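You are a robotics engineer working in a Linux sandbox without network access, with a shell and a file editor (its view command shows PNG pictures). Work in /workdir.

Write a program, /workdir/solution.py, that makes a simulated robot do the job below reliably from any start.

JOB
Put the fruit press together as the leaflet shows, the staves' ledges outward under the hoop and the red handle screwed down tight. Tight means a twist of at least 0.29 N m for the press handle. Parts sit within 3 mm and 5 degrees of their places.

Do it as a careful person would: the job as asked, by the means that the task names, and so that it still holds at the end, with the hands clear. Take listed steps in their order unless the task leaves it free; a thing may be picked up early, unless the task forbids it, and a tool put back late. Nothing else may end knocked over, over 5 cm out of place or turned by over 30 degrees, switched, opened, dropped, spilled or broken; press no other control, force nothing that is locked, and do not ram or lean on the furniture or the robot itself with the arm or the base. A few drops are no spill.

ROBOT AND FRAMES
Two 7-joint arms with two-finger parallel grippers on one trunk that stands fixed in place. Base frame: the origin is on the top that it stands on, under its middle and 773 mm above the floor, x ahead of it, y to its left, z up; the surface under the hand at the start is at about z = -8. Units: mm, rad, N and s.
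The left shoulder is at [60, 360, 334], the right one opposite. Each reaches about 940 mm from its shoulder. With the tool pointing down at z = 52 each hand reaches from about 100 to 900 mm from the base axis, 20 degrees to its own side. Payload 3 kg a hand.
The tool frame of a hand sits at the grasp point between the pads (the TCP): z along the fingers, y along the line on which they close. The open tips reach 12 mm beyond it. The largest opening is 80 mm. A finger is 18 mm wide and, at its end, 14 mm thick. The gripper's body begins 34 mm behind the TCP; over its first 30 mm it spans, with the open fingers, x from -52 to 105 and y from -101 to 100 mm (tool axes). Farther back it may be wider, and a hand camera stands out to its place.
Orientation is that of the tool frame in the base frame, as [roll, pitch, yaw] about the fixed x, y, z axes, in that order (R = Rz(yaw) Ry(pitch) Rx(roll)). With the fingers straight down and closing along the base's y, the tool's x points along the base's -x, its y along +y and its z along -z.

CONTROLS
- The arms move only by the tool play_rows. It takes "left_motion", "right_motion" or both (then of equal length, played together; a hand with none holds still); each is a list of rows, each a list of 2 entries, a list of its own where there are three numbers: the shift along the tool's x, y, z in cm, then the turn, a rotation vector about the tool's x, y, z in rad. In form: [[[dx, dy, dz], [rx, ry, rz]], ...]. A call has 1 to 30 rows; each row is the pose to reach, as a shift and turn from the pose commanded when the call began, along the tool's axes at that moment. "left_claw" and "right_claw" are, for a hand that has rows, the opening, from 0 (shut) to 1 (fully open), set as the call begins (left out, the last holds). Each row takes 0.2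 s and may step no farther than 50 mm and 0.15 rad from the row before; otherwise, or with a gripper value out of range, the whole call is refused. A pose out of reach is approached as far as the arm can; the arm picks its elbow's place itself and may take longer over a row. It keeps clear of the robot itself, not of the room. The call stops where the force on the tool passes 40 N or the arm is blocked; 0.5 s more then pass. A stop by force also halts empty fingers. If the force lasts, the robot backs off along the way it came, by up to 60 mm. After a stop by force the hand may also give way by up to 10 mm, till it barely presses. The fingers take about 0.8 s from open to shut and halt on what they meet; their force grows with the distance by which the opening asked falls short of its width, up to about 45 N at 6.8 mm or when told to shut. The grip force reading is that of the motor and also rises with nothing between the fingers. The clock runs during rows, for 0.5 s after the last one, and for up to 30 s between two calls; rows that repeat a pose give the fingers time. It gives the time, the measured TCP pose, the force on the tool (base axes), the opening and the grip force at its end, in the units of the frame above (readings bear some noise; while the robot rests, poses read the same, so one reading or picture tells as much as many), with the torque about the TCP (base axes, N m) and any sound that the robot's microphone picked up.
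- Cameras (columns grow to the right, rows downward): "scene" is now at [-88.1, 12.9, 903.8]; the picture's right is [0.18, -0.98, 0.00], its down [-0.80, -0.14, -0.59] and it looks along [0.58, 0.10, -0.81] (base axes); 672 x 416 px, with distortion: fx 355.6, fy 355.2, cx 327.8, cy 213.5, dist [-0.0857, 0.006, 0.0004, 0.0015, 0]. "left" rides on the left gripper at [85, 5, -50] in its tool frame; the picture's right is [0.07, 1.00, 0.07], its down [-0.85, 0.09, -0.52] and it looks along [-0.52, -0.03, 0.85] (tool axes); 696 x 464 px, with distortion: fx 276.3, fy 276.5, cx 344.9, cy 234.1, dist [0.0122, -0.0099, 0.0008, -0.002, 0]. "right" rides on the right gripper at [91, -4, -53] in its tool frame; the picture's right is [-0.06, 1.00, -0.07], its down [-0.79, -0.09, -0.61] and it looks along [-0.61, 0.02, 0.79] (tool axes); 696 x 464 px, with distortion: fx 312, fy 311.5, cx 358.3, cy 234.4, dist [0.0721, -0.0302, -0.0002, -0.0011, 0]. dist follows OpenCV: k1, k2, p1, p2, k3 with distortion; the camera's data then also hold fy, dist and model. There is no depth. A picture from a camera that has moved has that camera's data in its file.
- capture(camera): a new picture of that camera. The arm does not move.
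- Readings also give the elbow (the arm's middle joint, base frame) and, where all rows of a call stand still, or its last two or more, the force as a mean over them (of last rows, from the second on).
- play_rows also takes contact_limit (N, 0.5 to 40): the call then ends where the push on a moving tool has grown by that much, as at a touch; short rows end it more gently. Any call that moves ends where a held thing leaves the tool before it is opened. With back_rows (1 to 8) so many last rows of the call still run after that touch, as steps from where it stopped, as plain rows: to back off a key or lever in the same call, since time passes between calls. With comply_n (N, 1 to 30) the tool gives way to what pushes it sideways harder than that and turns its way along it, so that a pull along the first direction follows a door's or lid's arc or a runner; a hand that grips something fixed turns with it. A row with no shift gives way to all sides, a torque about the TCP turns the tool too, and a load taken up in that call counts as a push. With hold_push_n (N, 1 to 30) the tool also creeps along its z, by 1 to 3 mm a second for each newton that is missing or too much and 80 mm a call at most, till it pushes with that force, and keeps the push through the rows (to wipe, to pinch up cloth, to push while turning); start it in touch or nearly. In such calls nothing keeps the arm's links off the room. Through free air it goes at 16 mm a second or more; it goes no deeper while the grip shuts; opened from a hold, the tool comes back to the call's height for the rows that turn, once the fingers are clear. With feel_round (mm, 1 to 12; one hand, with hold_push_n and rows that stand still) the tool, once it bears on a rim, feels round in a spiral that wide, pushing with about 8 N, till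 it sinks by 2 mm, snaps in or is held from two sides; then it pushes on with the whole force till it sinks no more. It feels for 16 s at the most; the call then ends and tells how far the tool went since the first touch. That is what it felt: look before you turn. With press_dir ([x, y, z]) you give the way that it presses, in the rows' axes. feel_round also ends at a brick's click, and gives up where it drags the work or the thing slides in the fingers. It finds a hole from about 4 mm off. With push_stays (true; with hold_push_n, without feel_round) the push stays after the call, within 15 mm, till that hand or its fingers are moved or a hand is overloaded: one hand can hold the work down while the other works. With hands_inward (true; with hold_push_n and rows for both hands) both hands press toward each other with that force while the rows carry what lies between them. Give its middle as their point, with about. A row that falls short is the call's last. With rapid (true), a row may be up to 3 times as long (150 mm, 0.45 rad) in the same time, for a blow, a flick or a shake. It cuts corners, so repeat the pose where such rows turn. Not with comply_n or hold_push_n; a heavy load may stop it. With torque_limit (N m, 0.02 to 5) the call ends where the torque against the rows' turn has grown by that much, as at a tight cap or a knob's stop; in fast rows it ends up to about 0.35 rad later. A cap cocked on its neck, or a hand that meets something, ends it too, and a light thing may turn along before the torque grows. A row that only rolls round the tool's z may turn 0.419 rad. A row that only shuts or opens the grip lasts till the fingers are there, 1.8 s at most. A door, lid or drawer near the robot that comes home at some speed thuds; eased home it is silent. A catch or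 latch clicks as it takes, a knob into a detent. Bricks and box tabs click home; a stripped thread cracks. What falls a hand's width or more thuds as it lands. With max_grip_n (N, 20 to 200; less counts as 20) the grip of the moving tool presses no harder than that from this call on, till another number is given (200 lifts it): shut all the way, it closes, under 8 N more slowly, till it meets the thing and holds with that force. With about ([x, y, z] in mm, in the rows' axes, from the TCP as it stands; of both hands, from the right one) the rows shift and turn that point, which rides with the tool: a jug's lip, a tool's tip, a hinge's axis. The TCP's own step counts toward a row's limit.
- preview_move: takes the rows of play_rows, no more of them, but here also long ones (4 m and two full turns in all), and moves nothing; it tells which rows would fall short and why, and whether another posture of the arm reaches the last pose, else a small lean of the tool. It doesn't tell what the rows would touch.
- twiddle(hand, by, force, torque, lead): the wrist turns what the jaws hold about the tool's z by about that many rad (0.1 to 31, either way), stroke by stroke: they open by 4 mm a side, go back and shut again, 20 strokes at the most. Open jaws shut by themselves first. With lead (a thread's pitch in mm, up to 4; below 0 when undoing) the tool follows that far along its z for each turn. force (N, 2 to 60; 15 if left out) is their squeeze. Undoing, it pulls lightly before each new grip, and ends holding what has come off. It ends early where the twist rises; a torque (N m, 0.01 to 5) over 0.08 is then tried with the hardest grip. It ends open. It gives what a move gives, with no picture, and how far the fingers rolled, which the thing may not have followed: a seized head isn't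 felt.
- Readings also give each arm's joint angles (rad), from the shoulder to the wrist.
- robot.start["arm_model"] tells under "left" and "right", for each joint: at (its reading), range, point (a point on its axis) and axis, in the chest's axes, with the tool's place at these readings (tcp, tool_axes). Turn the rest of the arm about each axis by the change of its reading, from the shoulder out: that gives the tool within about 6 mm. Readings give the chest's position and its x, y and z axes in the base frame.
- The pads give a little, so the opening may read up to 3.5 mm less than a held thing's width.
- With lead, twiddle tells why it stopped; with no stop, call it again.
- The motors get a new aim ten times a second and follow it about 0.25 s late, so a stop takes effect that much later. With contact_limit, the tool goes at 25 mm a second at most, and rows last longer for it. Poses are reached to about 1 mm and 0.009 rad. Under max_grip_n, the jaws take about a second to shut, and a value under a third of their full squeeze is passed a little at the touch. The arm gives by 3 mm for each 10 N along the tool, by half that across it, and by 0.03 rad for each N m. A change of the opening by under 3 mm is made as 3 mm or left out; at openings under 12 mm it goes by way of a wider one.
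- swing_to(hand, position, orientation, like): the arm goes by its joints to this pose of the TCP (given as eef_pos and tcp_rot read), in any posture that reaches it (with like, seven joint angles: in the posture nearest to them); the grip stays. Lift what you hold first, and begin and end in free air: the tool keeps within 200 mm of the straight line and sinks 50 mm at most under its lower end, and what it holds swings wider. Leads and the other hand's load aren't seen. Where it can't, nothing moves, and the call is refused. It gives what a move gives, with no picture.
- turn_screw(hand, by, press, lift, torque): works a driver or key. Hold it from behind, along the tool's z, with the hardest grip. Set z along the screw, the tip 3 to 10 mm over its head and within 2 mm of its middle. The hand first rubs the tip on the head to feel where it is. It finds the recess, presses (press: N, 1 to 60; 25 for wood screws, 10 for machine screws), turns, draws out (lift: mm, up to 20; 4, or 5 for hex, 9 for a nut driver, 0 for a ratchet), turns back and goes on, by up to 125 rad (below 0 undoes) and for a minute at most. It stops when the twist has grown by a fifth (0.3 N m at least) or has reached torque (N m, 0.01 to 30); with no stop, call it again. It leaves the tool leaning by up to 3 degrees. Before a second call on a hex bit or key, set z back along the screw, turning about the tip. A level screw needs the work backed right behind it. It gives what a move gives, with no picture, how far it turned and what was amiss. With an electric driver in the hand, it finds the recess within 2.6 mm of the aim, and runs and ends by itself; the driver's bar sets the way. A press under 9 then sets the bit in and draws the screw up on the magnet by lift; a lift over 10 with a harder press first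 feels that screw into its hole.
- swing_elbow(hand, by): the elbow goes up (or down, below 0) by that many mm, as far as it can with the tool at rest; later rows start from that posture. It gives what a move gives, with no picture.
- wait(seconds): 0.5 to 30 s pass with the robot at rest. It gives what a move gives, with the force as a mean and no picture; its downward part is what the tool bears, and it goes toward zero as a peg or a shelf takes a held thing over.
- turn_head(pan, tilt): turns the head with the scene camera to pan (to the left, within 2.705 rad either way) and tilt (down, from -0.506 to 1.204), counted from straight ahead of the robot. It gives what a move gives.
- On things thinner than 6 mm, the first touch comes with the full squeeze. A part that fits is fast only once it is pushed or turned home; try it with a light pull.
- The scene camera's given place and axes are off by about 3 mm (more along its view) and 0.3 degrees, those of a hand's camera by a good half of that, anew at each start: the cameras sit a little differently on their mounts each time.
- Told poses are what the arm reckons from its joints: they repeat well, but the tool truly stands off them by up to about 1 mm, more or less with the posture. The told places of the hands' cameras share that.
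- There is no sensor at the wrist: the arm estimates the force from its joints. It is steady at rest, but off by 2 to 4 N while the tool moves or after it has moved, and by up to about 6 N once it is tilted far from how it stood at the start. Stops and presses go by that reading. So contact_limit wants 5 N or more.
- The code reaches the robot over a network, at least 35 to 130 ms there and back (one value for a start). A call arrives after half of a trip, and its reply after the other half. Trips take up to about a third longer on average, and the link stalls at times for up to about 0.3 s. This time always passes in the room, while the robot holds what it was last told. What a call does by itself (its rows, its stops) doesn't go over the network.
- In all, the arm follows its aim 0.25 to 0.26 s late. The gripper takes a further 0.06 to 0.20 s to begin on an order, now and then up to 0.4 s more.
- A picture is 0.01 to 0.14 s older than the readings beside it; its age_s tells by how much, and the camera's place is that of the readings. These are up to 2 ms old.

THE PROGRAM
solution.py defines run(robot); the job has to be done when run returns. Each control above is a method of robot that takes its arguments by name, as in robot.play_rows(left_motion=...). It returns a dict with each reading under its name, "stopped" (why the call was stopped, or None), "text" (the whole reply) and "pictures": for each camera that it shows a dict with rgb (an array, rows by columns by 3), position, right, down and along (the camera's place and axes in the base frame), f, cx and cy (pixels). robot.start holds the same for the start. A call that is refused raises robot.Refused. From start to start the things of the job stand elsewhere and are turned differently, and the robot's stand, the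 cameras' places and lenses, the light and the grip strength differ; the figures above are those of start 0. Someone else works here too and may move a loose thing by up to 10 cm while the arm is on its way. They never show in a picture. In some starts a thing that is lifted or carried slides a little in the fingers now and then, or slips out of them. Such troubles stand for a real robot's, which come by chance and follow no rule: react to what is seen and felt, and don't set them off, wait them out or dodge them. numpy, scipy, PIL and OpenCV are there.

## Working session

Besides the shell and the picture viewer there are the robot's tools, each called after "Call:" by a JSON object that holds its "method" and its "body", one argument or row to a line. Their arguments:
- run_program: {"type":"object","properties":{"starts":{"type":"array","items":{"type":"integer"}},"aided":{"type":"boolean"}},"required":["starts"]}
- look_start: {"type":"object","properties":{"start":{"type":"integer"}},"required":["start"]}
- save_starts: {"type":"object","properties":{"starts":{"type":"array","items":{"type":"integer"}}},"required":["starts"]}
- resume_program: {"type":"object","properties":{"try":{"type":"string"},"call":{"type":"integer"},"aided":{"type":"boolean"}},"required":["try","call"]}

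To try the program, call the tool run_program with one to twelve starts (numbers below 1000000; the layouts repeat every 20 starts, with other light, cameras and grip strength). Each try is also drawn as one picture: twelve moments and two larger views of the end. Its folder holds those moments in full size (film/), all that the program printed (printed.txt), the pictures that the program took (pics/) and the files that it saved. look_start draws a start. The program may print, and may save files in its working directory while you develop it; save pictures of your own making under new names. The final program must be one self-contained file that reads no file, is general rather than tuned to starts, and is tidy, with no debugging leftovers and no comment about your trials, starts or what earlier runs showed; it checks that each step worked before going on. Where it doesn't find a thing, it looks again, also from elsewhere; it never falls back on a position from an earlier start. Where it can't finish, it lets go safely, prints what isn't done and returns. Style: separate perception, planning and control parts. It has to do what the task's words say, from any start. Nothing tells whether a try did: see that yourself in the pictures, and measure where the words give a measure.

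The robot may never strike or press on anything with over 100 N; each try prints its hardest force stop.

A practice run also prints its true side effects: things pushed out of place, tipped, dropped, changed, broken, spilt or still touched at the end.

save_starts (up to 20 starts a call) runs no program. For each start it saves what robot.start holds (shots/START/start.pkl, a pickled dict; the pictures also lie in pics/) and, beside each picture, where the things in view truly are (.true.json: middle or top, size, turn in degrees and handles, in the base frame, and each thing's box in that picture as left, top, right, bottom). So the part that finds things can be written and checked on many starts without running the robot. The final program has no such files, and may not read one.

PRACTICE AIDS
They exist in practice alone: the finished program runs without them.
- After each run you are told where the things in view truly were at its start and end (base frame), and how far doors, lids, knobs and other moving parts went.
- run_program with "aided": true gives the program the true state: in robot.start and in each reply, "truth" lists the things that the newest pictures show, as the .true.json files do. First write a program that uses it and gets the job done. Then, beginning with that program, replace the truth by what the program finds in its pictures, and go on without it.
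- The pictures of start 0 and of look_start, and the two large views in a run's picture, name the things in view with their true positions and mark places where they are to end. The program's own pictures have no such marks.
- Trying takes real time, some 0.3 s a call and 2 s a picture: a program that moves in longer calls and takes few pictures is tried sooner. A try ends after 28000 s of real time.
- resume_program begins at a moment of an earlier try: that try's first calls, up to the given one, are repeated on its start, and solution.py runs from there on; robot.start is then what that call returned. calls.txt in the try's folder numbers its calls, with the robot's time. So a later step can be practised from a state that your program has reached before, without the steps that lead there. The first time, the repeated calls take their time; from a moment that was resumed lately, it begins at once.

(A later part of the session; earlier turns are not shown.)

```bash
cd /workdir && cat src/c_vision.py src/d_finding.py
```

```text
# ======================================================================================================
# Perception: cameras and edge fitting
# ======================================================================================================

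def sample(image, pixels, how=cv2.INTER_LINEAR, border=cv2.BORDER_CONSTANT):
    """The image at a two-dimensional array of pixel places."""
    return cv2.remap(image, np.ascontiguousarray(pixels, np.float32), None, how, borderMode=border)


def edge_field(image, floor):
    """Per pixel, the edge normal as a doubled-angle vector, nearing length 1 well above the floor."""
    gx = cv2.Sobel(image, cv2.CV_32F, 1, 0, scale=1 / 8)
    gy = cv2.Sobel(image, cv2.CV_32F, 0, 1, scale=1 / 8)
    xx, yy, xy = (cv2.transform(product, np.ones((1, 3))) for product in (gx * gx, gy * gy, gx * gy))
    return np.dstack([xx - yy, 2 * xy]) / (xx + yy + np.float32(floor) ** 2)[..., None]


def doubled_normal(tangents):
    """What edge_field holds on a sharp edge that runs along these tangents."""
    u, v = tangents[..., 0], tangents[..., 1]
    return np.stack([v * v - u * u, -2 * u * v], -1) / (u * u + v * v + 1e-9)[..., None]


class View:
    """A picture, the camera that took it and the fingers that stand in its way."""

    def __init__(self, picture, fingers=None, mount_error=Pose()):
        axes = np.stack([picture["right"], picture["down"], picture["along"]], 1)
        self.told = Pose(picture["position"], turn(rotvec(axes)))
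        self.pose = self.told @ mount_error
        self.focal = np.array([picture["f"], picture.get("fy", picture["f"])], float)
        self.centre = np.array([picture["cx"], picture["cy"]], float)
        self.dist = [float(k) for k in picture.get("dist", [0] * 5)]
        self.fingers = fingers
        rgb = np.asarray(picture["rgb"], np.float32)
        self.image = cv2.GaussianBlur(rgb, (0, 0), 0.7)
        self.light = cv2.GaussianBlur((rgb / 255) ** 2.2, (0, 0), 0.7)  # blur does not shift edges in linear light
        self.size = np.array(self.image.shape[1::-1])
        self.toned = 100 * np.log(self.image + 40)
        self.field = edge_field(self.toned, 5.0)

    def remounted(self, mount_error):
        view = copy.copy(self)
        view.pose = self.told @ mount_error
        return view

    def project(self, points):
        local = self.pose.local(points)
        depth = np.maximum(local[..., 2], 1)
        x, y = local[..., 0] / depth, local[..., 1] / depth
        k1, k2, p1, p2, k3 = self.dist
        r = x * x + y * y
        near = r < 3
        gain = 1 + near * r * (k1 + r * (k2 + r * k3))
        u = x * gain + near * (2 * p1 * x * y + p2 * (r + 2 * x * x))
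        v = y * gain + near * (2 * p2 * x * y + p1 * (r + 2 * y * y))
        return np.stack([u, v], -1) * self.focal + self.centre

    def shows(self, points, blockers=(), border=6):
        """Which points lie in the picture with neither a finger nor a blocker before them."""
        pixels = self.project(points)
        shown = ((pixels > border) & (pixels < self.size - 1 - border)).all(1)
        for thing in [*blockers, *([self.fingers] if self.fingers else [])]:
            shown &= ~thing.shape.hides(thing.local(points), thing.local(self.pose.p), 0.8)
        return shown

    def colours(self, points):
        return sample(self.image, self.project(points)[None], border=cv2.BORDER_REPLICATE)[0]

    def visible_edges(self, thing, blockers=()):
        edges = thing.shape.edges_seen(thing.local(self.pose.p))
        return edges[self.shows(thing.world(edges[:, 0]), blockers)]

    def measure(self, thing, edges, reach):
        """Looks across each edge, so many pixels to both sides: place, normal and strength of what it meets."""
        points = thing.world(edges[:, 0])
        at = self.project(points)
        along = unit(self.project(points + 0.2 * edges[:, 1] @ thing.pose.R.T) - at)
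        normal = along[:, ::-1] * (1, -1)
        lighter = np.sign(((self.project(points + 0.2 * edges[:, 2] @ thing.pose.R.T) - at) * normal).sum(1))
        steps = np.arange(-reach - 1, reach + 1.01, 0.5)
        across = at[:, None] + normal[:, None] * steps[:, None]
        profile = sum(sample(self.light, across + k * along[:, None], cv2.INTER_CUBIC, cv2.BORDER_REPLICATE)
                      for k in (-1, 0, 1)) / 3
        change = profile[:, 2:] - profile[:, :-2]
        slope = norm(change) * (change.sum(2) * lighter[:, None] >= 0)
        before, peak, after, steps = slope[:, :-2], slope[:, 1:-1], slope[:, 2:], steps[2:-2]
        contrast = peak / np.sqrt(norm(profile[:, 2:-2]) + 0.005)
        strength = contrast ** 2 / (contrast ** 2 + 0.045 ** 2) * ((peak >= before) & (peak >= after))
        best = np.argmax(strength * np.sqrt(contrast) * np.exp(-(steps / reach) ** 2), 1)
        before, peak, after, strength = (a[np.arange(len(at)), best] for a in (before, peak, after, strength))
        offset = steps[best] + 0.25 * np.clip((after - before) / (2 * peak - before - after + 1e-6), -1, 1)
        return at + normal * offset[:, None], normal, strength


def nudged(thing, step, frame):
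    """The thing after a shift (step[:3]) and a turn (step[3:6]) in the given frame."""
    return thing.at(thing.pose.turned(turn(frame.R @ step[3:6]), frame.p).shifted(frame.R @ step[:3]))


def edge_score(thing, views, blockers=()):
    """The share of the thing's visible edges that the pictures show, from about 0 to 1."""
    return _step_scores(thing, views, blockers, np.zeros((1, 6)), thing.pose, 400)[0]


def _step_scores(thing, views, blockers, steps, frame, points, seen_as=None):
    rotations = (frame.R @ turn(steps[:, 3:]) @ frame.R.T).transpose(0, 2, 1)
    origins = frame(steps[:, :3])[:, None]
    total, count = np.zeros(len(steps)), 0
    for view in views:
        edges = view.visible_edges(seen_as or thing, blockers)
        weight = len(edges)
        if weight:
            edges = edges[np.unique(np.linspace(0, weight - 1, points).astype(int))]
            places = (thing.world(edges[:, 0]) - frame.p) @ rotations + origins
            pixels = view.project(places)
            tangents = view.project(places + 0.3 * edges[:, 1] @ thing.pose.R.T @ rotations) - pixels
            total += weight * (sample(view.field, pixels) * doubled_normal(tangents)).sum(2).mean(1)
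            count += weight
    return total / (count + 5)


def search(thing, views, spread, blockers=(), frame=None, tries=1000):
    """The best-scoring pose within the spread (three shifts, three turns) round the thing's own."""
    frame, spread = frame or thing.pose, np.array(spread, float)
    random = np.random.default_rng(0)
    steps = random.uniform(-1, 1, (tries, 6)) * spread
    steps[:tries // 3] *= np.linspace(0, 1, tries // 3)[:, None]
    best = thing
    for narrowing in (0.25, 0.14, 0.08, 0.04, 0.02, 0.0):
        scores = _step_scores(thing, views, blockers, steps, frame, 40 + 80 // len(views), best)
        kept = steps[np.argsort(-scores)[:25]]
        best = nudged(thing, kept[0], frame)
        tried = np.repeat(kept, 12, 0) + random.normal(size=(300, 6)) * spread * narrowing
        steps = np.clip(np.concatenate([kept, tried]), -spread, spread)
    best.score = edge_score(best, views, blockers)
    return best


def solve_edges(arrange, prior, blockers, reaches):
    """Robust least squares of edge distances. arrange(x) gives the thing and the views for the unknowns
    x, which are expected within the prior of 0."""
    prior = np.array(prior, float)
    free = np.diag(prior)[prior > 0]
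    x = np.zeros(len(free))
    for reach in reaches:
        thing, views = arrange(x @ free)
        edges = [view.visible_edges(thing, blockers) for view in views]
        found = [view.measure(thing, e, reach) for view, e in zip(views, edges) if len(e)]
        if not found:
            break
        place, normal, strength = (np.concatenate(a) for a in zip(*found))

        def misses(x):
            thing, views = arrange(x @ free)
            pixels = np.concatenate([view.project(thing.world(e[:, 0])) for view, e in zip(views, edges)])
            return ((pixels - place) * normal).sum(1)

        miss = misses(x)
        slopes = np.stack([(misses(x + 1e-3 * k) - miss) / 1e-3 for k in np.eye(len(x))], 1)
        step = np.zeros(len(x))
        for _ in range(6):
            weighted = slopes.T * strength / (1 + ((miss + slopes @ step) / (0.25 * reach)) ** 2)
            step = -np.linalg.solve(weighted @ slopes + np.eye(len(x)), weighted @ miss + x)
        x = x + step
    return x @ free


def refine(thing, views, prior, blockers=(), frame=None, reaches=(3, 2, 2, 1.5)):
    """The nearby pose that lays the thing's edges on those of the pictures, to a part of a pixel."""
    frame = frame or thing.pose
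    step = solve_edges(lambda x: (nudged(thing, x, frame), views), prior, blockers, reaches)
    fitted = nudged(thing, step, frame)
    fitted.score = edge_score(fitted, views, blockers)
    return fitted


def fit(thing, views, spread, blockers=(), frame=None, tries=1000):
    return refine(search(thing, views, spread, blockers, frame, tries), views, spread, blockers, frame)


class PlanView:
    """A view redrawn as a map of level planes, in which a shape's level edges are looked for all over."""

    def __init__(self, view, centre, half_size, cell=1.25):
        self.view, self.cell = view, cell
        ticks = np.arange(-half_size, half_size, cell)
        self.grid = np.stack([*np.meshgrid(centre[0] + ticks, centre[1] + ticks), np.zeros((len(ticks),) * 2)], -1)
        self.fields = {}

    def drawn(self, image, z):
        return sample(image, self.view.project(self.grid + z * Z))

    def field(self, z):
        if z not in self.fields:
            self.fields[z] = edge_field(cv2.GaussianBlur(self.drawn(self.view.toned, z), (0, 0), 0.7), 4.0)
        return self.fields[z]

    def response(self, thing):
        """For each cell, the score of the thing's upward edges if its origin stood there."""
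        edges = thing.shape.edges_seen(thing.local(thing.pose.p + 1e5 * Z))
        points, tangents = thing.world(edges[:, 0]), edges[:, 1] @ thing.pose.R.T
        upward = (np.abs(tangents[:, 2]) < 0.4) & (thing.distance(points + Z) > 0.5)
        points, normals = points[upward], doubled_normal(tangents[upward])
        cells = np.round((points - thing.pose.p)[:, :2] / self.cell).astype(int)
        heights = 3 * np.round(points[:, 2] / 3)
        half, total = np.abs(cells).max(), 0
        for z in np.unique(heights):
            kernel = np.zeros((2 * half + 1, 2 * half + 1, 2), np.float32)
            np.add.at(kernel, tuple((cells[heights == z, ::-1] + half).T), normals[heights == z])
            for k in (0, 1):
                total = total + cv2.filter2D(self.field(z)[..., k], -1, kernel[..., k], borderType=cv2.BORDER_CONSTANT)
        return total / len(points)

    def peaks(self, scores, count, apart):
        """The cells of the highest local peaks of a map of scores."""
        size = 2 * int(apart / self.cell) + 1
        rows, columns = np.nonzero((scores >= cv2.dilate(scores, np.ones((size, size)))) & (scores > 0.05))
        order = np.argsort(-scores[rows, columns])[:count]
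        return list(zip(rows[order], columns[order]))

    def scan(self, things, count):
        """The likeliest places for any of these things, which differ in height or turn."""
        scores = np.stack([self.response(thing) for thing in things])
        found = []
        for cell in self.peaks(scores.max(0), count, 12):
            best = int(np.argmax(scores[(slice(None), *cell)]))
            pose = things[best].pose
            found.append(things[best].at(Pose(self.grid[cell] + pose.p[2] * Z, pose.R)))
            found[-1].score = scores[(best, *cell)]
        return found


# ======================================================================================================
# Perception: finding the things of the job
# ======================================================================================================

def find_pan(view, centre, table, scales):
    """The pan's rough pose in one picture, to within a whole number of slots, or None."""
    guesses = [Thing(PAN, Pose(table * Z, turn(k * np.pi / 20 * Z)), s) for k in range(4) for s in scales]
    found = PlanView(view, centre, 300).scan(guesses, 1)
    return found[0] if found and found[0].score > 0.3 else None


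def best_turn(thing, angles, views, blockers=()):
    """The turn about its own axis that shows a nearly round thing's spout, lugs or wings."""
    turns = [thing.at(thing.pose @ Pose(R=turn(angle * Z))) for angle in angles]
    return max(turns, key=lambda turned: edge_score(turned, views, blockers))


def calibrate(pan, views, scale_doubt):
    """The pan's pose and scale, and how the camera truly sits on the hand, from views from several sides."""
    def mount_error(x):
        return Pose(x[7:10], turn(x[10:]))

    def arrange(x):
        moved = nudged(pan, x, pan.pose)
        moved.scale += x[6]
        return moved, [view.remounted(mount_error(x)) for view in views]

    prior = [20, 20, 20, 0, 0, 0.2, scale_doubt, 4, 4, 6, 0.008, 0.008, 0.008]
    solution = solve_edges(arrange, prior, (), (8, 6, 4, 3, 2, 1.5, 1.5))
    fitted, corrected = arrange(solution)
    fitted = best_turn(fitted, np.arange(SLOTS) * 2 * np.pi / SLOTS, corrected)
    fitted.score = edge_score(fitted, corrected)
    return fitted, mount_error(solution)


def ledge_darkness(stave, views, blockers=()):
    """How much darker than the wood the ledge is where it is best seen, from 0 to 1."""
    probes = stave.world([[9.5, -3, 57], [9.5, 3, 57], [4.5, -10, 60], [4.5, 10, 60], [4.5, 0, 72], [4.5, 0, 82]])
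    reds = [view.colours(probes)[:, 0] + 1 for view in views
            if stave.local(view.pose.p)[0] > 15 and view.shows(probes[:2], blockers).all()]
    return max([1 - red[:2].max() / np.sort(red[2:])[1] for red in reds], default=0)


def find_standing_staves(views, pan, centre, half_size, blockers):
    """Upright staves whose ledges face the cameras: each dark spot is tried as a ledge."""
    foot = pan.pose.p[2] + MAT * pan.scale
    tried, found = [], []
    for view in views:
        plan = PlanView(view, centre, half_size)
        red = plan.drawn(view.toned, foot + (LEDGE_TOP - 2) * pan.scale)[..., 0]
        disc = cv2.getStructuringElement(cv2.MORPH_ELLIPSE, (15, 15))
        dark = cv2.morphologyEx(cv2.GaussianBlur(red, (0, 0), 1.2), cv2.MORPH_BLACKHAT, disc) / 100
        for cell in plan.peaks(cv2.GaussianBlur(dark, (0, 0), 2) * (cv2.erode(red, disc) > 0), 45, 8):
            spot = plan.grid[cell] + foot * Z
            if norm((spot - pan.pose.p)[:2]) > 95 * pan.scale and all(norm(spot - other) > 3 for other in tried):
                tried.append(spot)
                guess = Thing(STAVE, Pose(spot - 7 * X), pan.scale)
                guess = search(guess, views, (5, 4, 2, 0, 0, 0.9), blockers, Pose(spot), 400)
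                if guess.score > 0.25 and ledge_darkness(guess, views) > 0.45:
                    found.append(guess)
    staves = []
    for guess in sorted(found, key=lambda stave: -stave.score):
        if all(norm(guess.middle - stave.middle) > 12 for stave in staves):
            stave = refine(guess, views, (3, 3, 3, 0, 0, 0.2), [*blockers, *staves])
            if stave.score > 0.42:
                staves.append(stave)
    return staves


def has_own_colour(thing, views):
    """Tells the red handle from the yellow washer, whose tops are much alike in shape."""
    if thing.shape not in (HANDLE, WASHER):
        return True
    probes = thing.world(10 * level(np.arange(8) * np.pi / 4) + thing.shape.height * Z)
    colours = np.concatenate([view.colours(probes)[view.shows(probes)] for view in views])
    if not len(colours):
        return False
    red, green, blue = np.median(colours, 0)
    yellow = green - blue > 0.27 * (red - blue)
    return min(green, blue) < 0.75 * red and yellow == (thing.shape is WASHER)


def find_flat_parts(shape, plans, pan, blockers):
    """The parts of this shape that lie about level on the table or the mat, the likeliest first."""
    views = [plan.view for plan in plans]
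    turns = np.arange(12) * np.pi / 12 if shape in (HOOP, HANDLE) else [0.0]
    guesses = [Thing(shape, Pose((pan.pose.p[2] + 6) * Z, turn(a * Z)), pan.scale) for a in turns]
    spots = sorted((spot for plan in plans for spot in plan.scan(guesses, 6)), key=lambda spot: -spot.score)
    tried, found = [], []
    for spot in spots:
        free = norm((spot.pose.p - pan.pose.p)[:2]) > 90
        if free and len(tried) < 6 and all(norm(spot.pose.p - other) > 10 for other in tried):
            tried.append(spot.pose.p)
            part = fit(spot, views, (8, 8, 8, 0.25, 0.25, 0.2 * (len(turns) > 1)), blockers)
            if part.score > 0.3 and len(turns) > 1:
                part = best_turn(part, np.arange(48) * np.pi / 48, views, blockers)
                part = refine(part, views, (2, 2, 2, 0.05, 0.05, 0.1), blockers)
            if part.score > 0.42 and has_own_colour(part, views):
                found.append(part)
    found.sort(key=lambda part: -part.score)
    return [a for k, a in enumerate(found) if all(norm(a.middle - b.middle) > shape.radius for b in found[:k])]


def fit_held(thing, view, tool, blockers=()):
    """Where a held thing is. It can slide along the pads and swivel between them."""
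    held = fit(thing, [view], (2, 1.5, 2, 0.03, 0.06, 0.06), blockers, tool, 400)
    slid = fit(thing, [view], (8, 2, 10, 0.05, 0.35, 0.1), blockers, tool, 2500)
    return slid if slid.score > held.score + 0.04 else held
```

```bash
cd /workdir && cat src/e_planning.py src/f_control.py
```

```text
# ======================================================================================================
# Planning
# ======================================================================================================

STAVE_LEAN = 0.16  # the hand leans outward so that its connector passes the spindle
STAVE_GRIP_DEPTH = 11.0
FINGERTIP = 12.0


def assembly_order():
    """The leaflet's steps: each part's shape and its seat in the pan's frame."""
    heights = FLOOR + np.cumsum([0] + [shape.height for shape in (DRAIN, PLATE, BLOCK, BLOCK, WASHER)])
    stack = [(shape, Pose(z * Z)) for shape, z in zip((DRAIN, PLATE, BLOCK, BLOCK, WASHER, HANDLE), heights)]
    staves = [(STAVE, slot_frame(index)) for index in range(3, 3 + SLOTS)]
    hoop = (HOOP, Pose((FLOOR + LEDGE_TOP) * Z, turn(np.pi / 2 * Z)))
    return [stack[0], *staves, hoop, *stack[1:]]


def seated(shape, seat, pan):
    return Thing(shape, Pose(pan.world(seat.p), pan.pose.R @ seat.R), pan.scale)


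def tool_axes(facing, lean=0.0):
    """Fingers down, the camera on the side with this heading, the hand leaning toward that side."""
    return turn(facing * Z) @ turn(lean * Y) @ np.diag([1.0, -1.0, -1.0])


def facing_of(axes):
    return heading(swing(axes[:, 2], -Z) @ axes[:, 0])


class Grasp:
    """A tool pose on a thing, the thing's width there and the opening on the way in."""

    def __init__(self, pose, width, opening):
        self.pose, self.width, self.opening = pose, width, opening


def grasps_on(thing):
    """The ways to hold an upright thing from which it can be put on the press."""
    shape, scale = thing.shape, thing.scale
    if shape is STAVE:
        tips = shape.height * scale - STAVE_GRIP_DEPTH
        holds, width = [(0 * X, tool_axes(0, STAVE_LEAN))], 26 * scale
    elif shape is HOOP:
        tips = 2.0
        holds, width = [(74 * scale * level(a), tool_axes(a)) for a in (0.0, np.pi)], 12 * scale
    else:
        _, radius, bottom, top = shape.tubes[-1]
        tips = max(bottom * scale + 1.5, top * scale - 17)
        facings = (0.0, np.pi) if shape is HANDLE else np.arange(24) * np.pi / 12
        holds, width = [(0 * X, tool_axes(a)) for a in facings], 2 * radius * scale
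    return [Grasp(thing.pose @ Pose(at + (tips + FINGERTIP) * Z, axes), width, width + spare)
            for at, axes in holds for spare in (16, 9)]


def clearance(grasp, obstacles):
    """The least distance between the open hand and the obstacles."""
    points = np.concatenate([thing.cloud for thing in obstacles])
    return hand_shape(grasp.opening).distance(grasp.pose.local(points)).min()


def grasp_cost(grasp, obstacles, easy_facing, failed):
    """Low for a grasp that is clear of other things, easy on the wrist and unlike those that failed."""
    tight = max(0.0, 7 - clearance(grasp, obstacles))
    tried = sum(norm(grasp.pose.p - pose.p) < 10 and abs(grasp.pose.y @ pose.y) > 0.85 for pose in failed)
    awkward = abs(wrap(facing_of(grasp.pose.R) - easy_facing))
    return 0.15 * tight ** 2 + awkward + 2 * tried - 0.1 * (grasp.opening - grasp.width)


def carried_to(tool, held, seat):
    """The tool pose that brings the held thing to the seat; round things keep their turn."""
    if held.shape in (STAVE, HOOP):
        return seat @ held.pose.inverse() @ tool
    return tool.turned(swing(held.pose.z, seat.z), held.pose.p).shifted(seat.p - held.pose.p)


def way_round(start, goal, post, keep):
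    """Level waypoints from start to goal that stay so far from an upright post."""
    a, b = (start - post) * (1, 1, 0), (goal - post) * (1, 1, 0)
    nearest = a + (b - a) * np.clip(-(a @ (b - a)) / (norm(b - a) ** 2 + 1e-9), 0, 1)
    if norm(nearest) > min(keep, norm(a), norm(b)) - 5:
        return []
    sweep = wrap(heading(b) - heading(a))
    first, last = (np.arccos(min(1.0, keep / norm(end))) for end in (a, b))
    return list(post + keep * level(heading(a) + np.sign(sweep) * np.linspace(first, abs(sweep) - last, 5)))


# ======================================================================================================
# Control
# ======================================================================================================

class Trouble(Exception):
    """A step did not work out as planned."""


def steps_between(a, b, stride, twist=0.14):
    """Evenly spaced poses after a and up to b."""
    rotation = rotvec(a.R.T @ b.R)
    count = int(max(1, np.ceil(norm(b.p - a.p) / stride - 1e-6), np.ceil(norm(rotation) / twist - 1e-6)))
    return [Pose(a.p + (b.p - a.p) * t, a.R @ turn(rotation * t)) for t in np.arange(1, count + 1) / count]


class Arm:
    """One arm with its gripper and camera."""

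    def __init__(self, robot, name):
        self.robot, self.name = robot, name
        self.side = 1 if name == "left" else -1
        self.shoulder = np.array([60.0, 360.0 * self.side, 334.0])
        self._read(robot.start)
        self.aim = self.pose  # the pose last commanded, from which rows are counted
        self.held_width = None
        self.mount_error = Pose()
        self.mount = self.pose.inverse() @ View(robot.start["pictures"][name]).pose

    def _read(self, reply):
        def value(key):
            return np.array(reply[f"{self.name}_{key}"], float)
        self.pose = Pose(value("eef_pos"), Rotation.from_euler("xyz", value("tcp_rot")).as_matrix())
        self.force, self.torque, self.joints = value("contact_force"), value("torque"), value("joint angles")
        self.width = float(value("width"))

    def _play(self, poses, opening=None, **options):
        rows = [self.aim.inverse() @ pose for pose in poses]
        options[f"{self.name}_motion"] = [[(row.p / 10).tolist(), rotvec(row.R).tolist()] for row in rows]
        if opening is not None:
            options[f"{self.name}_claw"] = float(np.clip(opening / 80, 0, 1))
        reply = self.robot.play_rows(**options)
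        self._read(reply)
        self.aim = self.pose if reply["stopped"] or "out of reach" in reply["text"] else poses[-1]
        if self.held_width and self.width < 0.6 * self.held_width:
            self.held_width = None
            raise Trouble("it slipped out of the fingers")
        return reply["stopped"]

    def is_at(self, pose, distance, angle):
        return norm(self.pose.p - pose.p) < distance and norm(rotvec(self.pose.R.T @ pose.R)) < angle

    def _follow(self, poses, opening=None):
        """Moves through free air along closely spaced poses."""
        while poses:
            poses = steps_between(self.aim, poses[0], 45) + poses[1:]
            part, poses = poses[:20], poses[20:]
            stopped = self._play(part, opening)
            if stopped or not self.is_at(part[-1], 25, 0.25):
                raise Trouble(f"the {self.name} arm fell short: {stopped or 'out of reach'}")

    def move(self, goal, stride=25.0, opening=None):
        """A straight move through free air."""
        for _ in range(3):
            self._follow(steps_between(self.aim, goal, stride) + [goal], opening)
            if self.is_at(goal, 1.6, 0.02):
                return
            self.aim = self.pose
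        raise Trouble(f"the {self.name} hand does not get to its goal")

    def touch(self, goal, force=6.0, stride=3.0):
        """A slow straight move that ends where it meets something. Tells how far it fell short."""
        self._play((steps_between(self.aim, goal, stride) + [goal])[:30], contact_limit=force)
        return norm(self.pose.p - goal.p)

    def push(self, goal):
        """A short move against something, to which the arm gives like a spring."""
        self._play(steps_between(self.aim, goal, 2) + [goal])

    def rise(self, height):
        if self.pose.p[2] < height - 2:
            self._follow(steps_between(self.aim, self.aim.shifted((height - self.aim.p[2]) * Z), 20))

    def _easiest_facing(self, place):
        """The facing at which the wrist is in the middle of its range."""
        return heading(place - self.shoulder) + self.side * 0.75 * np.pi

    def travel(self, goal, height, via=(), opening=None):
        """Up to a safe height, across and down to the goal, turning the way that the wrist allows."""
        start = self.aim
        guess = heading(start.p - self.shoulder) + self.side * (np.pi + self.joints[6])
        first = guess + wrap(facing_of(start.R) - guess)
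        last = self._easiest_facing(goal.p) + wrap(facing_of(goal.R) - self._easiest_facing(goal.p))
        leans = [rotvec(tool_axes(a).T @ pose.R) for a, pose in ((first, start), (last, goal))]
        corners = np.array([start.p, *via, goal.p])
        corners[:, 2] = np.maximum(corners[:, 2], height)
        gone = np.r_[0, np.cumsum(norm(np.diff(corners, axis=0)) + 1e-6)]
        count = int(max(gone[-1] / 40, (abs(last - first) + norm(leans[1] - leans[0])) / 0.138)) + 1
        poses = steps_between(start, Pose(corners[0], start.R), 25)
        for t in np.arange(count + 1) / count:
            axes = tool_axes(first + (last - first) * t) @ turn(leans[0] + (leans[1] - leans[0]) * t)
            poses.append(Pose([np.interp(t * gone[-1], gone, column) for column in corners.T], axes))
        self._follow(poses + poses[-1:], opening)
        self.move(goal)

    def straighten(self):
        """Brings the elbow back up after it has swung aside. Only in free air."""
        if abs(self.joints[2]) > 0.7 or abs(self.joints[4]) > 0.9:
            azimuth, easiest = -self.side * heading(self.pose.p - self.shoulder), self._easiest_facing(self.pose.p)
            wrist = self.side * wrap(facing_of(self.pose.R) - easiest) - np.pi / 4
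            try:
                self._read(self.robot.swing_to(
                    hand=self.name, position=self.pose.p.tolist(), like=[azimuth, -0.2, 0, 2.4, 0, 0.9, wrist],
                    orientation=Rotation.from_matrix(self.pose.R).as_euler("xyz").tolist()))
            except self.robot.Refused:
                return
            self.aim = self.pose

    def grip(self, width):
        """Shuts the fingers on a thing of this width."""
        self.shut()
        if not width - 4.5 < self.width < width + 2:
            raise Trouble(f"the fingers shut to {self.width:.0f} mm, not to {width:.0f} mm")
        self.held_width = self.width

    def shut(self):
        self._play([self.aim], 0)

    def open(self, opening):
        self.held_width = None
        self._play([self.aim], opening)

    def roll(self, angle, sink=0.0, stride=0.4, **options):
        """Turns about the tool's axis, clockwise from above, while sinking along it."""
        goal = self.aim @ Pose(sink * Z, turn(angle * Z))
        return self._play(steps_between(self.aim, goal, 10, stride), **options)

    def feel_for_hole(self, radius):
        self._play([self.aim] * 5, hold_push_n=8, feel_round=radius)
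        self.aim = self.pose

    def look(self):
        picture = self.robot.capture(camera=self.name)["pictures"][self.name]
        return View(picture, Thing(finger_shape(self.width), self.pose), self.mount_error)

    def viewpoint(self, target, facing, slant, distance):
        """The tool pose from which the camera sees the target from that side, slant and distance."""
        sight = self.mount.R @ (0, -0.12, 1)
        axes = tool_axes(facing, slant - np.arctan2(-sight[0], sight[2]))
        eye = target + distance * (np.sin(slant) * level(facing) + np.cos(slant) * Z)
        return Pose(eye - axes @ self.mount.p, axes)
```

```bash
cd /workdir && cat src/g_job.py src/z_dev.py; cat dev/build.sh dev/exp.py dev/drops.py dev/L.py dev/lg dev/sub.py
```

```text
# ======================================================================================================
# The job
# ======================================================================================================

TIGHT = 0.29


class Job:
    """Builds the press step by step. The right hand sets the staves, the left one everything else."""

    def __init__(self, robot):
        self.robot = robot
        self.left, self.right = Arm(robot, "left"), Arm(robot, "right")
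        self.arm = self.left
        self.pans = {}  # the pan as each arm's camera has it
        self.to_do, self.done = assembly_order(), []
        self.loose, self.survey_views, self.failed_grasps = [], [], []

    # ---- what is where

    @property
    def pan(self):
        return self.pans[self.arm]

    @property
    def press(self):
        return [self.pan, *(seated(shape, seat, self.pan) for shape, seat in self.done)]

    @property
    def safe_height(self):
        return self.pan.top[2] + 45 if self.arm in self.pans else 230

    def look_at(self, target, facing, slant, distance):
        self.arm.travel(self.arm.viewpoint(target, self.arm.side * facing, slant, distance), self.safe_height, opening=80)
        return self.arm.look()

    def use(self, arm):
        """Makes this the working arm, with the other one out of the way and the pan measured."""
        self.park(self.left if arm is self.right else self.right)
        self.arm = arm
        if arm not in self.pans:
            self.measure_pan()

    @staticmethod
    def park(arm):
        home = Pose((470, 500 * arm.side, 330), tool_axes(arm.side * np.pi / 2))
        if not arm.is_at(home, 20, 0.2):
            arm.travel(home, 290)
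            arm.straighten()

    def measure_pan(self):
        other = next(iter(self.pans.values()), None)
        scales = [other.scale] if other else np.arange(0.88, 1.08, 0.035)
        for x, y in ((520, 0), (560, 180), (560, -180), (700, 0)):
            spot = other.pose.p if other else np.array([x, y, -5.0])
            views = [self.look_at(spot, 1.57, 0.3, 420)]
            pan = find_pan(views[0], spot, spot[2], scales)
            if pan:
                views += [self.look_at(pan.world(RING_TOP * Z), *where) for where in
                          ((3.0, 0.5, 250), (1.57, 0.75, 250), (0.1, 0.45, 215), (0.1, 0.1, 400))]
                pan, self.arm.mount_error = calibrate(pan, views, 0.003 if other else 0.1)
                if pan.score > 0.6:
                    self.pans[self.arm] = pan
                    return
        raise Trouble("the pan is not to be seen")

    def track_pan(self, view, held=()):
        """Brings the pan's pose up to date from a picture."""
        pan = fit(self.pan, [view], (5, 5, 0, 0, 0, 0.08), [*self.press[1:], *held], tries=400)
        if pan.score < 0.4:
            raise Trouble("the pan is not where it was")
        self.pans[self.arm] = pan

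    def wanted(self, shape):
        return sum(other is shape for other, _ in self.to_do)

    def survey(self, shape):
        """Looks over the working arm's side of the table, from more places as long as no such part is seen."""
        self.loose = [thing for thing in self.loose if (thing.shape is STAVE) != (shape is STAVE)]
        for shift in ((0, 0), (130, 0), (-90, 0), (0, 150), (60, -150)):
            centre = self.pan.pose.p + (shift[0], (300 + shift[1]) * self.arm.side, 0)
            if shape is STAVE:
                views = [self.look_at(centre + (-30, 0, 50), facing, 0.72, 350) for facing in (0.45, -0.1)]
                found = find_standing_staves(views, self.pan, centre, 290, self.press)
            else:
                views = [self.look_at(centre + (x, 40, 0), 0.5, slant, 380) for x, slant in ((-50, 0.1), (60, 0.3))]
                plans = [PlanView(view, centre, 380) for view in views]
                found = [part for kind in (DRAIN, HOOP, PLATE, BLOCK, WASHER, HANDLE) if self.wanted(kind)
                         for part in find_flat_parts(kind, plans, self.pan, self.press)[:self.wanted(kind)]]
            if any(thing.shape is shape for thing in found):
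                self.loose, self.survey_views = self.loose + found, views
                return
        raise Trouble("it is not to be seen")

    # ---- picking up

    def others(self, thing):
        return self.press + [other for other in self.loose if other is not thing]

    def best_grasp(self, thing, obstacles):
        costs = [(grasp_cost(grasp, obstacles, 0.6 * self.arm.side, self.failed_grasps), grasp)
                 for grasp in grasps_on(thing)]
        return min(costs, key=lambda pair: pair[0])

    def pick(self, shape):
        """Takes a loose part of this shape and tells its pose in the tool frame."""
        arm = self.arm
        if not any(thing.shape is shape for thing in self.loose):
            self.survey(shape)
        thing = min((thing for thing in self.loose if thing.shape is shape),
                    key=lambda thing: self.best_grasp(thing, self.others(thing))[0] - thing.pose.p[0] / 25)
        obstacles = self.others(thing)
        grasp = self.best_grasp(thing, obstacles)[1]
        arm.travel(grasp.pose.shifted(-28 * grasp.pose.z), self.safe_height, opening=grasp.opening)
        self.loose.remove(thing)
        thing = self.look_closely(thing, obstacles)
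        grasp = min((g for g in grasps_on(thing) if g.opening == grasp.opening),
                    key=lambda g: angle_between(g.pose.x, grasp.pose.x))
        arm.move(grasp.pose.shifted(-21 * grasp.pose.z))
        self.failed_grasps.append(grasp.pose)
        if arm.touch(grasp.pose, 7, 4) > 2.5:
            raise Trouble("the fingers met something on the way down")
        arm.grip(grasp.width)
        self.failed_grasps.pop()
        return arm.pose.inverse() @ thing.pose

    def look_closely(self, thing, obstacles):
        view = self.arm.look()
        tilt = 0 if thing.shape is STAVE else 0.15
        spread = (5, 5, 2, tilt, tilt, 0.15 * (thing.shape in (STAVE, HOOP, HANDLE)))
        near = fit(thing, [view], spread, obstacles)
        if near.score < 0.4:
            raise Trouble("it is not where it was")
        if norm(near.top - thing.top) < 3:
            near = refine(near, [view, *self.survey_views], spread, obstacles, reaches=(2, 1.5))
        return near

    # ---- putting in place

    def held(self, shape, in_hand):
        return Thing(shape, self.arm.pose @ in_hand, self.pan.scale)

    def check_hold(self, shape, in_hand):
        """Looks at the held part and the pan together, and tells the part's pose in the tool frame."""
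        view = self.arm.look()
        held = fit_held(self.held(shape, in_hand), view, self.arm.pose)
        if held.score < 0.25:
            raise Trouble("it is not seen between the fingers")
        self.track_pan(view, [held])
        return self.arm.pose.inverse() @ held.pose

    def over_seat(self, shape, seat, in_hand, z):
        """The tool pose that holds the part over its seat with its underside at z."""
        goal = seated(shape, seat, self.pan).pose
        return carried_to(self.arm.pose, self.held(shape, in_hand), goal.shifted((z - goal.p[2]) * Z))

    def check_seated(self, shape, seat):
        view = self.arm.look()
        goal = seated(shape, seat, self.pan)
        self.track_pan(view, [goal])
        goal = seated(shape, seat, self.pan)
        turning = 1.6 if shape is HANDLE else 0.1 * (shape in (STAVE, HOOP))
        part = fit(goal.at(goal.pose.shifted(3 * Z)), [view], (1, 1, 6, 0.04, 0.04, turning), self.press)
        if part.score < 0.35 or norm(part.middle - goal.middle) > 2.5:
            print("NOT SEATED", part.score, part.middle - goal.middle)

    def set_stave(self, seat):
        arm, ring = self.arm, self.pan.world(RING_TOP * Z)[2]
        in_hand = self.pick(STAVE)
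        high = self.over_seat(STAVE, seat, in_hand, ring + 88)
        arm.travel(high, high.p[2], way_round(arm.pose.p, high.p, self.pan.pose.p, 75))
        in_hand = self.check_hold(STAVE, in_hand)
        nudges = (0, 0, 0.5, -0.5, 0.25, -0.25, 0.9, -0.9, 0, 1.3, -1.3, 0.6, -0.6)
        for nudge in nudges:
            arm.move(self.over_seat(STAVE, seat, in_hand, ring + 5), 20)
            in_hand = self.check_hold(STAVE, in_hand)
            aim = seat @ Pose(nudge * X)
            arm.move(self.over_seat(STAVE, aim, in_hand, ring + 2.5))
            arm.touch(self.over_seat(STAVE, aim, in_hand, ring - 4.5), 6, 1.5)
            if self.held(STAVE, in_hand).pose.p[2] < ring - 1.7:
                break
            arm.rise(arm.pose.p[2] + 4)
        else:
            raise Trouble("it does not go into its slot")
        arm.open(arm.width + 10)
        arm.move(arm.aim.shifted(15 * Z))
        self.check_seated(STAVE, seat)

    def set_hoop(self, seat):
        arm, tops = self.arm, self.pan.world((FLOOR + STAVE.height) * Z)[2]
        in_hand = self.pick(HOOP)
        if in_hand.x[0] < 0:
            in_hand = in_hand @ Pose(R=turn(np.pi * Z))
        high = self.over_seat(HOOP, seat, in_hand, self.pan.top[2] + 30)
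        arm.travel(high, high.p[2])
        in_hand = self.check_hold(HOOP, in_hand)
        ledges = self.pan.world(seat.p)[2]
        for nudge in (0 * X, 0 * X, X, -X, Y, -Y):
            arm.move(self.over_seat(HOOP, seat, in_hand, tops + 8), 15)
            in_hand = self.check_hold(HOOP, in_hand)
            aim = seat @ Pose(nudge - 1.3 * X)  # if it rubs, then next to the fingers, where that cannot tip it
            arm.move(self.over_seat(HOOP, aim, in_hand, tops + 3))
            if arm.touch(self.over_seat(HOOP, aim, in_hand, tops - 5), 6, 2) < 2.5:
                break
        else:
            raise Trouble("it does not go over the staves")
        arm.touch(self.over_seat(HOOP, aim, in_hand, ledges + 3), 28, 2)
        arm.look()
        arm.touch(self.over_seat(HOOP, seat, in_hand, ledges - 2), 20, 1)
        arm.open(arm.width + 14)
        arm.move(arm.aim.shifted(70 * Z))
        self.check_seated(HOOP, seat)

    def thread(self, shape, seat):
        """Takes a part and lowers it onto the spindle as far as it or the hand can go."""
        arm, tip = self.arm, self.pan.top[2]
        in_hand = self.pick(shape)
        high = self.over_seat(shape, seat, in_hand, tip + 22)
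        high = high.turned(turn(wrap(0.6 - facing_of(high.R)) * Z), self.pan.pose.p)
        arm.travel(high, high.p[2])
        for attempt in range(4):
            in_hand = self.check_hold(shape, in_hand)
            above = self.over_seat(shape, seat, in_hand, tip + 3)
            arm.move(above)
            depth = min(tip + 2.5 - self.pan.world(seat.p)[2], above.p[2] - (tip - 30))
            down = above.shifted(-depth * Z)
            if depth - arm.touch(down, 6, 4) < 9 and attempt:
                arm.feel_for_hole(4)
                arm.touch(arm.aim.shifted((down.p[2] - arm.aim.p[2]) * Z), 6, 4)
            if above.p[2] - arm.pose.p[2] >= 9:
                return in_hand
            arm.move(above.shifted(15 * Z))
        raise Trouble("it does not go onto the spindle")

    def stack(self, shape, seat):
        arm = self.arm
        self.thread(shape, seat)
        arm.open(arm.width + 14)
        arm.rise(self.pan.top[2] + 25)
        self.check_seated(shape, seat)

    def screw_handle(self, seat):
        arm = self.arm
        self.thread(HANDLE, seat)
        half = np.pi - 1e-4
        start = Pose((*self.pan.pose.p[:2], arm.pose.p[2]), tool_axes(facing_of(arm.pose.R)))
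        arm.open(80)
        for stroke in range(20):
            arm.move(start.shifted(-stroke * THREAD_PITCH / 2 * Z))
            arm.roll(-half)
            arm.shut()
            arm.push(arm.aim.shifted(-4 * Z))
            risen = any(arm.roll(half / 4, THREAD_PITCH / 8, 0.14, torque_limit=0.45) or arm.torque[2] > 0.45 for _ in range(4))
            for _ in range(30 * risen):
                if arm.torque[2] > 0.7:
                    break
                arm.roll(0.05, 0, 0.025)
            twist = arm.torque[2]
            arm.open(80)
            if risen:
                print("twist", twist, arm.torque[2])
                break
        arm.rise(self.pan.top[2] + 25)
        self.check_seated(HANDLE, seat)

    # ---- the whole

    def step(self, shape, seat):
        self.use(self.right if shape is STAVE else self.left)
        if shape is STAVE:
            self.set_stave(seat)
        elif shape is HOOP:
            self.set_hoop(seat)
        elif shape is HANDLE:
            self.screw_handle(seat)
        else:
            self.stack(shape, seat)

    def recover(self, shape):
        self.arm.look()
        if self.arm.held_width:
            raise Trouble("stuck")
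        self.arm.open(self.arm.width + 10)
        self.arm.rise(self.safe_height)
        if self.arm in self.pans:
            self.survey(shape)

    def build(self):
        while self.to_do:
            shape, seat = self.to_do[0]
            for _ in range(3):
                try:
                    self.step(shape, seat)
                    break
                except (Trouble, self.robot.Refused) as trouble:
                    print(f"{shape.name}: {trouble}")
                    self.recover(shape)
            else:
                raise Trouble("it failed again and again")
            self.done.append(self.to_do.pop(0))


def run(robot):
    job = Job(robot)
    try:
        job.build()
    except (Trouble, robot.Refused) as trouble:
        print(f"Stopped: {trouble}. Not done:", ", ".join(shape.name for shape, _ in job.to_do))
    job.park(job.arm)


# ---------------------------------------------------------------- development wrapper
import pickle, sys, traceback, time as _time
np.set_printoptions(precision=2, suppress=True, linewidth=200)
_LOG = {'calls': [], 'fits': [], 'views': {}}
_TXT = []
def _say(*a):
    _TXT.append('[%d] ' % len(_LOG['calls']) + ' '.join(str(x) for x in a))
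_print = print
def print(*a):
    _say('PRINT', *a); _print('[%d]' % len(_LOG['calls']), *a)
def _strip(o):
    o = dict(o); o['pictures'] = {k: {a: b for a, b in p.items() if a != 'rgb'} for k, p in o.get('pictures', {}).items()}; return o
class _Proxy:
    def __init__(s, r): s._r = r; s.start = r.start; s.Refused = r.Refused; _LOG['start'] = _strip(r.start)
    def __getattr__(s, name):
        def call(**kw):
            try: o = getattr(s._r, name)(**kw)
            except s.Refused as e:
                _LOG['calls'].append((name, kw, {'refused': str(e)})); _say('REFUSED', name, e); raise
            _LOG['calls'].append((name, kw, _strip(o)))
            if name == 'capture':
                cv2.imwrite('c%04d.png' % len(_LOG['calls']), o['pictures'][kw['camera']]['rgb'][:, :, ::-1]); _say('capture', kw['camera'])
            else:
                h = kw.get('hand') or ('left' if 'left_motion' in kw else 'right')
                _say('  ', name[:5], h[0], len(kw.get(h + '_motion', [])), {k[-9:]: round(v, 2) for k, v in kw.items() if isinstance(v, (int, float))}, 't=%.0f' % o['clock'], o[h + '_eef_pos'], o[h + '_tcp_rot'], 'F', o[h + '_contact_force'], 'Tz', o[h + '_torque'][2], 'w', o[h + '_width'], o[h + '_finger_force'], 'q', np.round(o[h + '_joint angles'], 1).tolist(), (o['stopped'] or '')[:110])
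            return o
        return call
_look = Arm.look
def _look2(s):
    v = _look(s); v.n = len(_LOG['calls']); _LOG['views'][v.n] = (s.name, s.pose.p, s.pose.R, s.width, s.mount_error.p, s.mount_error.R); return v
Arm.look = _look2
def _t(t): return (t.shape.name, t.pose.p, t.pose.R, t.scale, float(t.score))
_refine = refine
def refine(thing, views, prior, blockers=(), *a, **k):
    r = _refine(thing, views, prior, blockers, *a, **k); f = sys._getframe(1)
    if f.f_code.co_name == 'fit': f = f.f_back
    _LOG['fits'].append((len(_LOG['calls']), f.f_code.co_name, [v.n for v in views], _t(thing), _t(r), [_t(b) for b in blockers]))
    if not f.f_code.co_name.startswith('find') or r.score > .4:
        _say('fit', f.f_code.co_name, r.shape.name, '%.2f' % r.score, r.pose.p, 'moved', r.pose.p - thing.pose.p, 'tilt %.1f yaw %.1f' % (np.degrees(r.tilt), np.degrees(heading(r.pose.x))))
    return r
_calibrate = calibrate
def calibrate(*a):
    p, m = _calibrate(*a); _say('CAL', p.pose.p, '%.4f %.2f %.1f' % (p.scale, p.score, np.degrees(heading(p.pose.x))), m.p, rotvec(m.R) * 1000); return p, m
_step = Job.step
def _step2(s, shape, seat):
    _say('STEP', len(s.done), shape.name); _LOG['job'] = len(s.done); return _step(s, shape, seat)
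Job.step = _step2
_run = run
def run(robot):
    t0 = _time.time()
    try: _run(_Proxy(robot))
    except Exception: _say(traceback.format_exc()); _print(traceback.format_exc()[-600:])
    finally:
        pickle.dump(_LOG, open('log.pkl', 'wb')); open('log.txt', 'w').write('\n'.join(_TXT) + '\n')
        _print('last step', _LOG.get('job'), 'calls', len(_LOG['calls']), 'real %.0f' % (_time.time() - t0))
#!/bin/sh
cd /workdir
if [ "$1" = final ]; then cat src/[a-y]_*.py > solution.py; else cat src/[a-z]_*.py > solution.py; fi
python3 -c "import solution" && wc -l solution.py
# exp.py run_start call < snippet   : solution.py that restores the job's state and runs exp(job)
from L import *
import base64
l=Log(sys.argv[1]); n=int(sys.argv[2]); snippet=sys.stdin.read() or 'def exp(job): finish(job)\n'
st={'mount':{}, 'err':{}, 'pan':{}}
for h in ('left','right'):
    o=l.L['start']; p=o['pictures'][h]; tool=Pose(o[h+'_eef_pos'],Rotation.from_euler('xyz',o[h+'_tcp_rot']).as_matrix())
    m=tool.inverse()@Pose(p['position'],turn(rotvec(np.stack([p['right'],p['down'],p['along']],1)))); st['mount'][h]=(m.p.tolist(),m.R.tolist())
for k,v in l.L['views'].items():
    if k<=n: st['err'][v[0]]=(v[4].tolist(),v[5].tolist())
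for f in l.fits:
    if f[0]<=n and f[4][0]=='pan': st['pan'][l.L['views'][f[2][0]][0]]=(f[4][1].tolist(),f[4][2].tolist(),float(f[4][3]))
    if f[0]<=n and f[1]=='fit_held':
        ih=Pose(*l.L['views'][f[2][0]][1:3]).inverse()@T(f[4]).pose; st['ih']=(ih.p.tolist(),ih.R.tolist())
st['done']=[int(x.split()[2]) for x in open(l.d+'/log.txt') if ' STEP ' in x and int(x[1:x.index(']')])<=n][-1]
src=''.join(open(f).read() for f in sorted(glob.glob('/workdir/src/[a-z]_*.py')))
src+='''
_ST=%r
def TR(job,*names):
    v=job.arm.look(); t=_LOG['calls'][-1][2].get('truth') or []
    return [(x['name'].split()[-1],x['centre'],x['tilt'],x['foot_top_z']) for x in t if any(a in x['name'] for a in names)]
def _run(robot):
    pics={}
    for h in ('left','right'):
        o=robot.start; c=Pose(o[h+'_eef_pos'],Rotation.from_euler('xyz',o[h+'_tcp_rot']).as_matrix())@Pose(*_ST['mount'][h])
        pics[h]=dict(position=c.p,right=c.x,down=c.y,along=c.z,f=300,cx=0,cy=0,rgb=np.zeros((8,8,3),np.uint8))
    robot.start=dict(robot.start,pictures=pics)
    job=Job(robot)
    for arm in (job.left,job.right):
        if arm.name in _ST['err']: arm.mount_error=Pose(*_ST['err'][arm.name])
        if arm.name in _ST['pan']: p=_ST['pan'][arm.name]; job.pans[arm]=Thing(PAN,Pose(p[0],p[1]),p[2])
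        if robot.start[arm.name+'_finger_force']>10: arm.held_width=arm.width; job.arm=arm
    job.done,job.to_do=job.to_do[:_ST['done']],job.to_do[_ST['done']:]
    job.ih=Pose(*_ST['ih']) if 'ih' in _ST else None
    exp(job)
'''%st+snippet
open('/workdir/solution.py','w').write(src)
from L import *
def drops():
    for l in logs('020'):
        for x in open(l.d+'/log.txt'):
            if ' DROP ' in x:
                n=int(x[1:x.index(']')]); name=x.split(' DROP ')[1].split(' |')[0]; spot=np.array(x.split('|')[1].split(),float)
                o=max(k for k in range(1,n) if l.calls[k-1][0]=='play_rows' and 0 in (l.calls[k-1][1].get('left_claw'),l.calls[k-1][1].get('right_claw')))
                ns=[k for k in l.L['views'] if o<k<=n]; h=l.L['views'][ns[0]][0]
                cal=[y for y in open(l.d+'/log.txt') if ' CAL ' in y and int(y[1:y.index(']')])<n][-1].split('CAL')[1].replace('[',' ').replace(']',' ').split()
                pan=Thing(PAN,Pose(np.array(cal[:3],float),turn(np.radians(float(cal[5]))*Z)),float(cal[3]))
                yield l,SH[name],spot,ns,pan
if __name__=='__main__':
    ims=[]
    for l,s,spot,ns,pan in drops():
        key={'drain plate':'drain','pressing plate':'pressing','washer':'ring','handle':'handle'}.get(s.name,s.name)
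        before=[x['centre'] for k in range(ns[0]-25,ns[0]-8) for x in l.truth(k)]
        t={str(x['centre']):x for k in ns for x in l.truth(k) if key in x['name'] and min(norm(np.subtract(before,x['centre'])))>3}
        print(l.name,ns[0],len(ns),s.name[:5],'r%.0f'%norm((spot-pan.pose.p)[:2]),[(round(norm(np.subtract(x['centre'],spot)[:2])),round(x['centre'][2]-pan.pose.p[2]),x['tilt']) for x in t.values()],end='; ')
from lib import *
SH={s.name:s for s in (PAN,STAVE,HOOP,HANDLE,DRAIN,PLATE,BLOCK,WASHER)}
def T(t): return Thing(SH[t[0]],Pose(t[1],t[2]),t[3],t[4])
class Log:
    def __init__(s,name):
        s.d=name if '/' in name else '/workdir/runs/%s_start%s'%tuple(name.split('_')); s.name=s.d.split('/')[-1].replace('start',''); s.L=pickle.load(open(s.d+'/log.pkl','rb')); s.calls=s.L['calls']; s.fits=s.L['fits']; s.c={}
    def view(s,n):
        if n not in s.c:
            h,p,R,w,mp,mR=s.L['views'][n]; o=s.calls[n-1][2]; pic=dict(o['pictures'][h]); pic['rgb']=cv2.imread(s.d+'/c%04d.png'%n)[:,:,::-1]
            v=View(pic,Thing(finger_shape(w),Pose(p,R)),Pose(mp,mR)); v.n=n; v.rgb=pic['rgb']; v.tool=Pose(p,R); v.truth=o.get('truth'); v.hand=h
            if len(s.c)>12: s.c.pop(next(iter(s.c)))
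            s.c[n]=v
        return s.c[n]
    def truth(s,n): return s.calls[n-1][2].get('truth') or []
def logs(*runs): return [Log(d) for r in runs for d in sorted(glob.glob('/workdir/runs/%s_*'%r),key=lambda d:int(d.split('start')[1])) if os.path.exists(d+'/log.pkl')]
if __name__=='__main__':
    # L.py scale cols run_start:n[:crop] ...
    sc,cols=float(sys.argv[1]),int(sys.argv[2]); ims=[]
    for a in sys.argv[3:]:
        a=a.split(':'); l=Log(a[0])
        for n in map(int,a[1].split(',')):
            n=min(k for k in l.L['views'] if k>=n); v=l.view(n); F=[f for f in l.fits if n in f[2] and f[0]<=n+6 and (f[4][4]>.4 or not f[1].startswith('find')) and f[4][0] in SH]
            crop=None if len(a)<3 or not a[2] else (170,90,530,450) if a[2]=='c' else tuple(map(int,a[2].split(',')))
            P=[T(f[4]).world(v.visible_edges(T(f[4]),[T(b) for b in f[5] if b[0] in SH])[:,0]) for f in F] if len(a)<4 else []
            im=draw(v,P,sc,crop); cv2.putText(im,'%s:%d '%(a[0],n)+' '.join('%s %.2f'%(f[4][0][:3],f[4][4]) for f in F[:6]),(3,13),0,.45,(0,255,0),1); ims.append(im)
    montage(ims,cols)
#!/bin/sh
# lg run_start from to
d=/workdir/runs/$(echo $1 | sed 's/_/_start/')
awk -v a=$2 -v b=$3 '{n=substr($1,2)+0; if (n>=a && n<=b) print}' $d/log.txt | grep -v 'fit find' | sed "s/  */ /g; s/play_ //; s/'//g; s/, / /g; s/{} //; s/stopped in //" | cut -c1-${4:-210}
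def sub(f,*pairs):
    p='/workdir/src/'+[x for x in __import__('os').listdir('/workdir/src') if x.startswith(f+'_')][0]; s=open(p).read()
    for a,b in zip(pairs[::2],pairs[1::2]):
        assert s.count(a)==1,(s.count(a),a); s=s.replace(a,b)
    open(p,'w').write(s)
```

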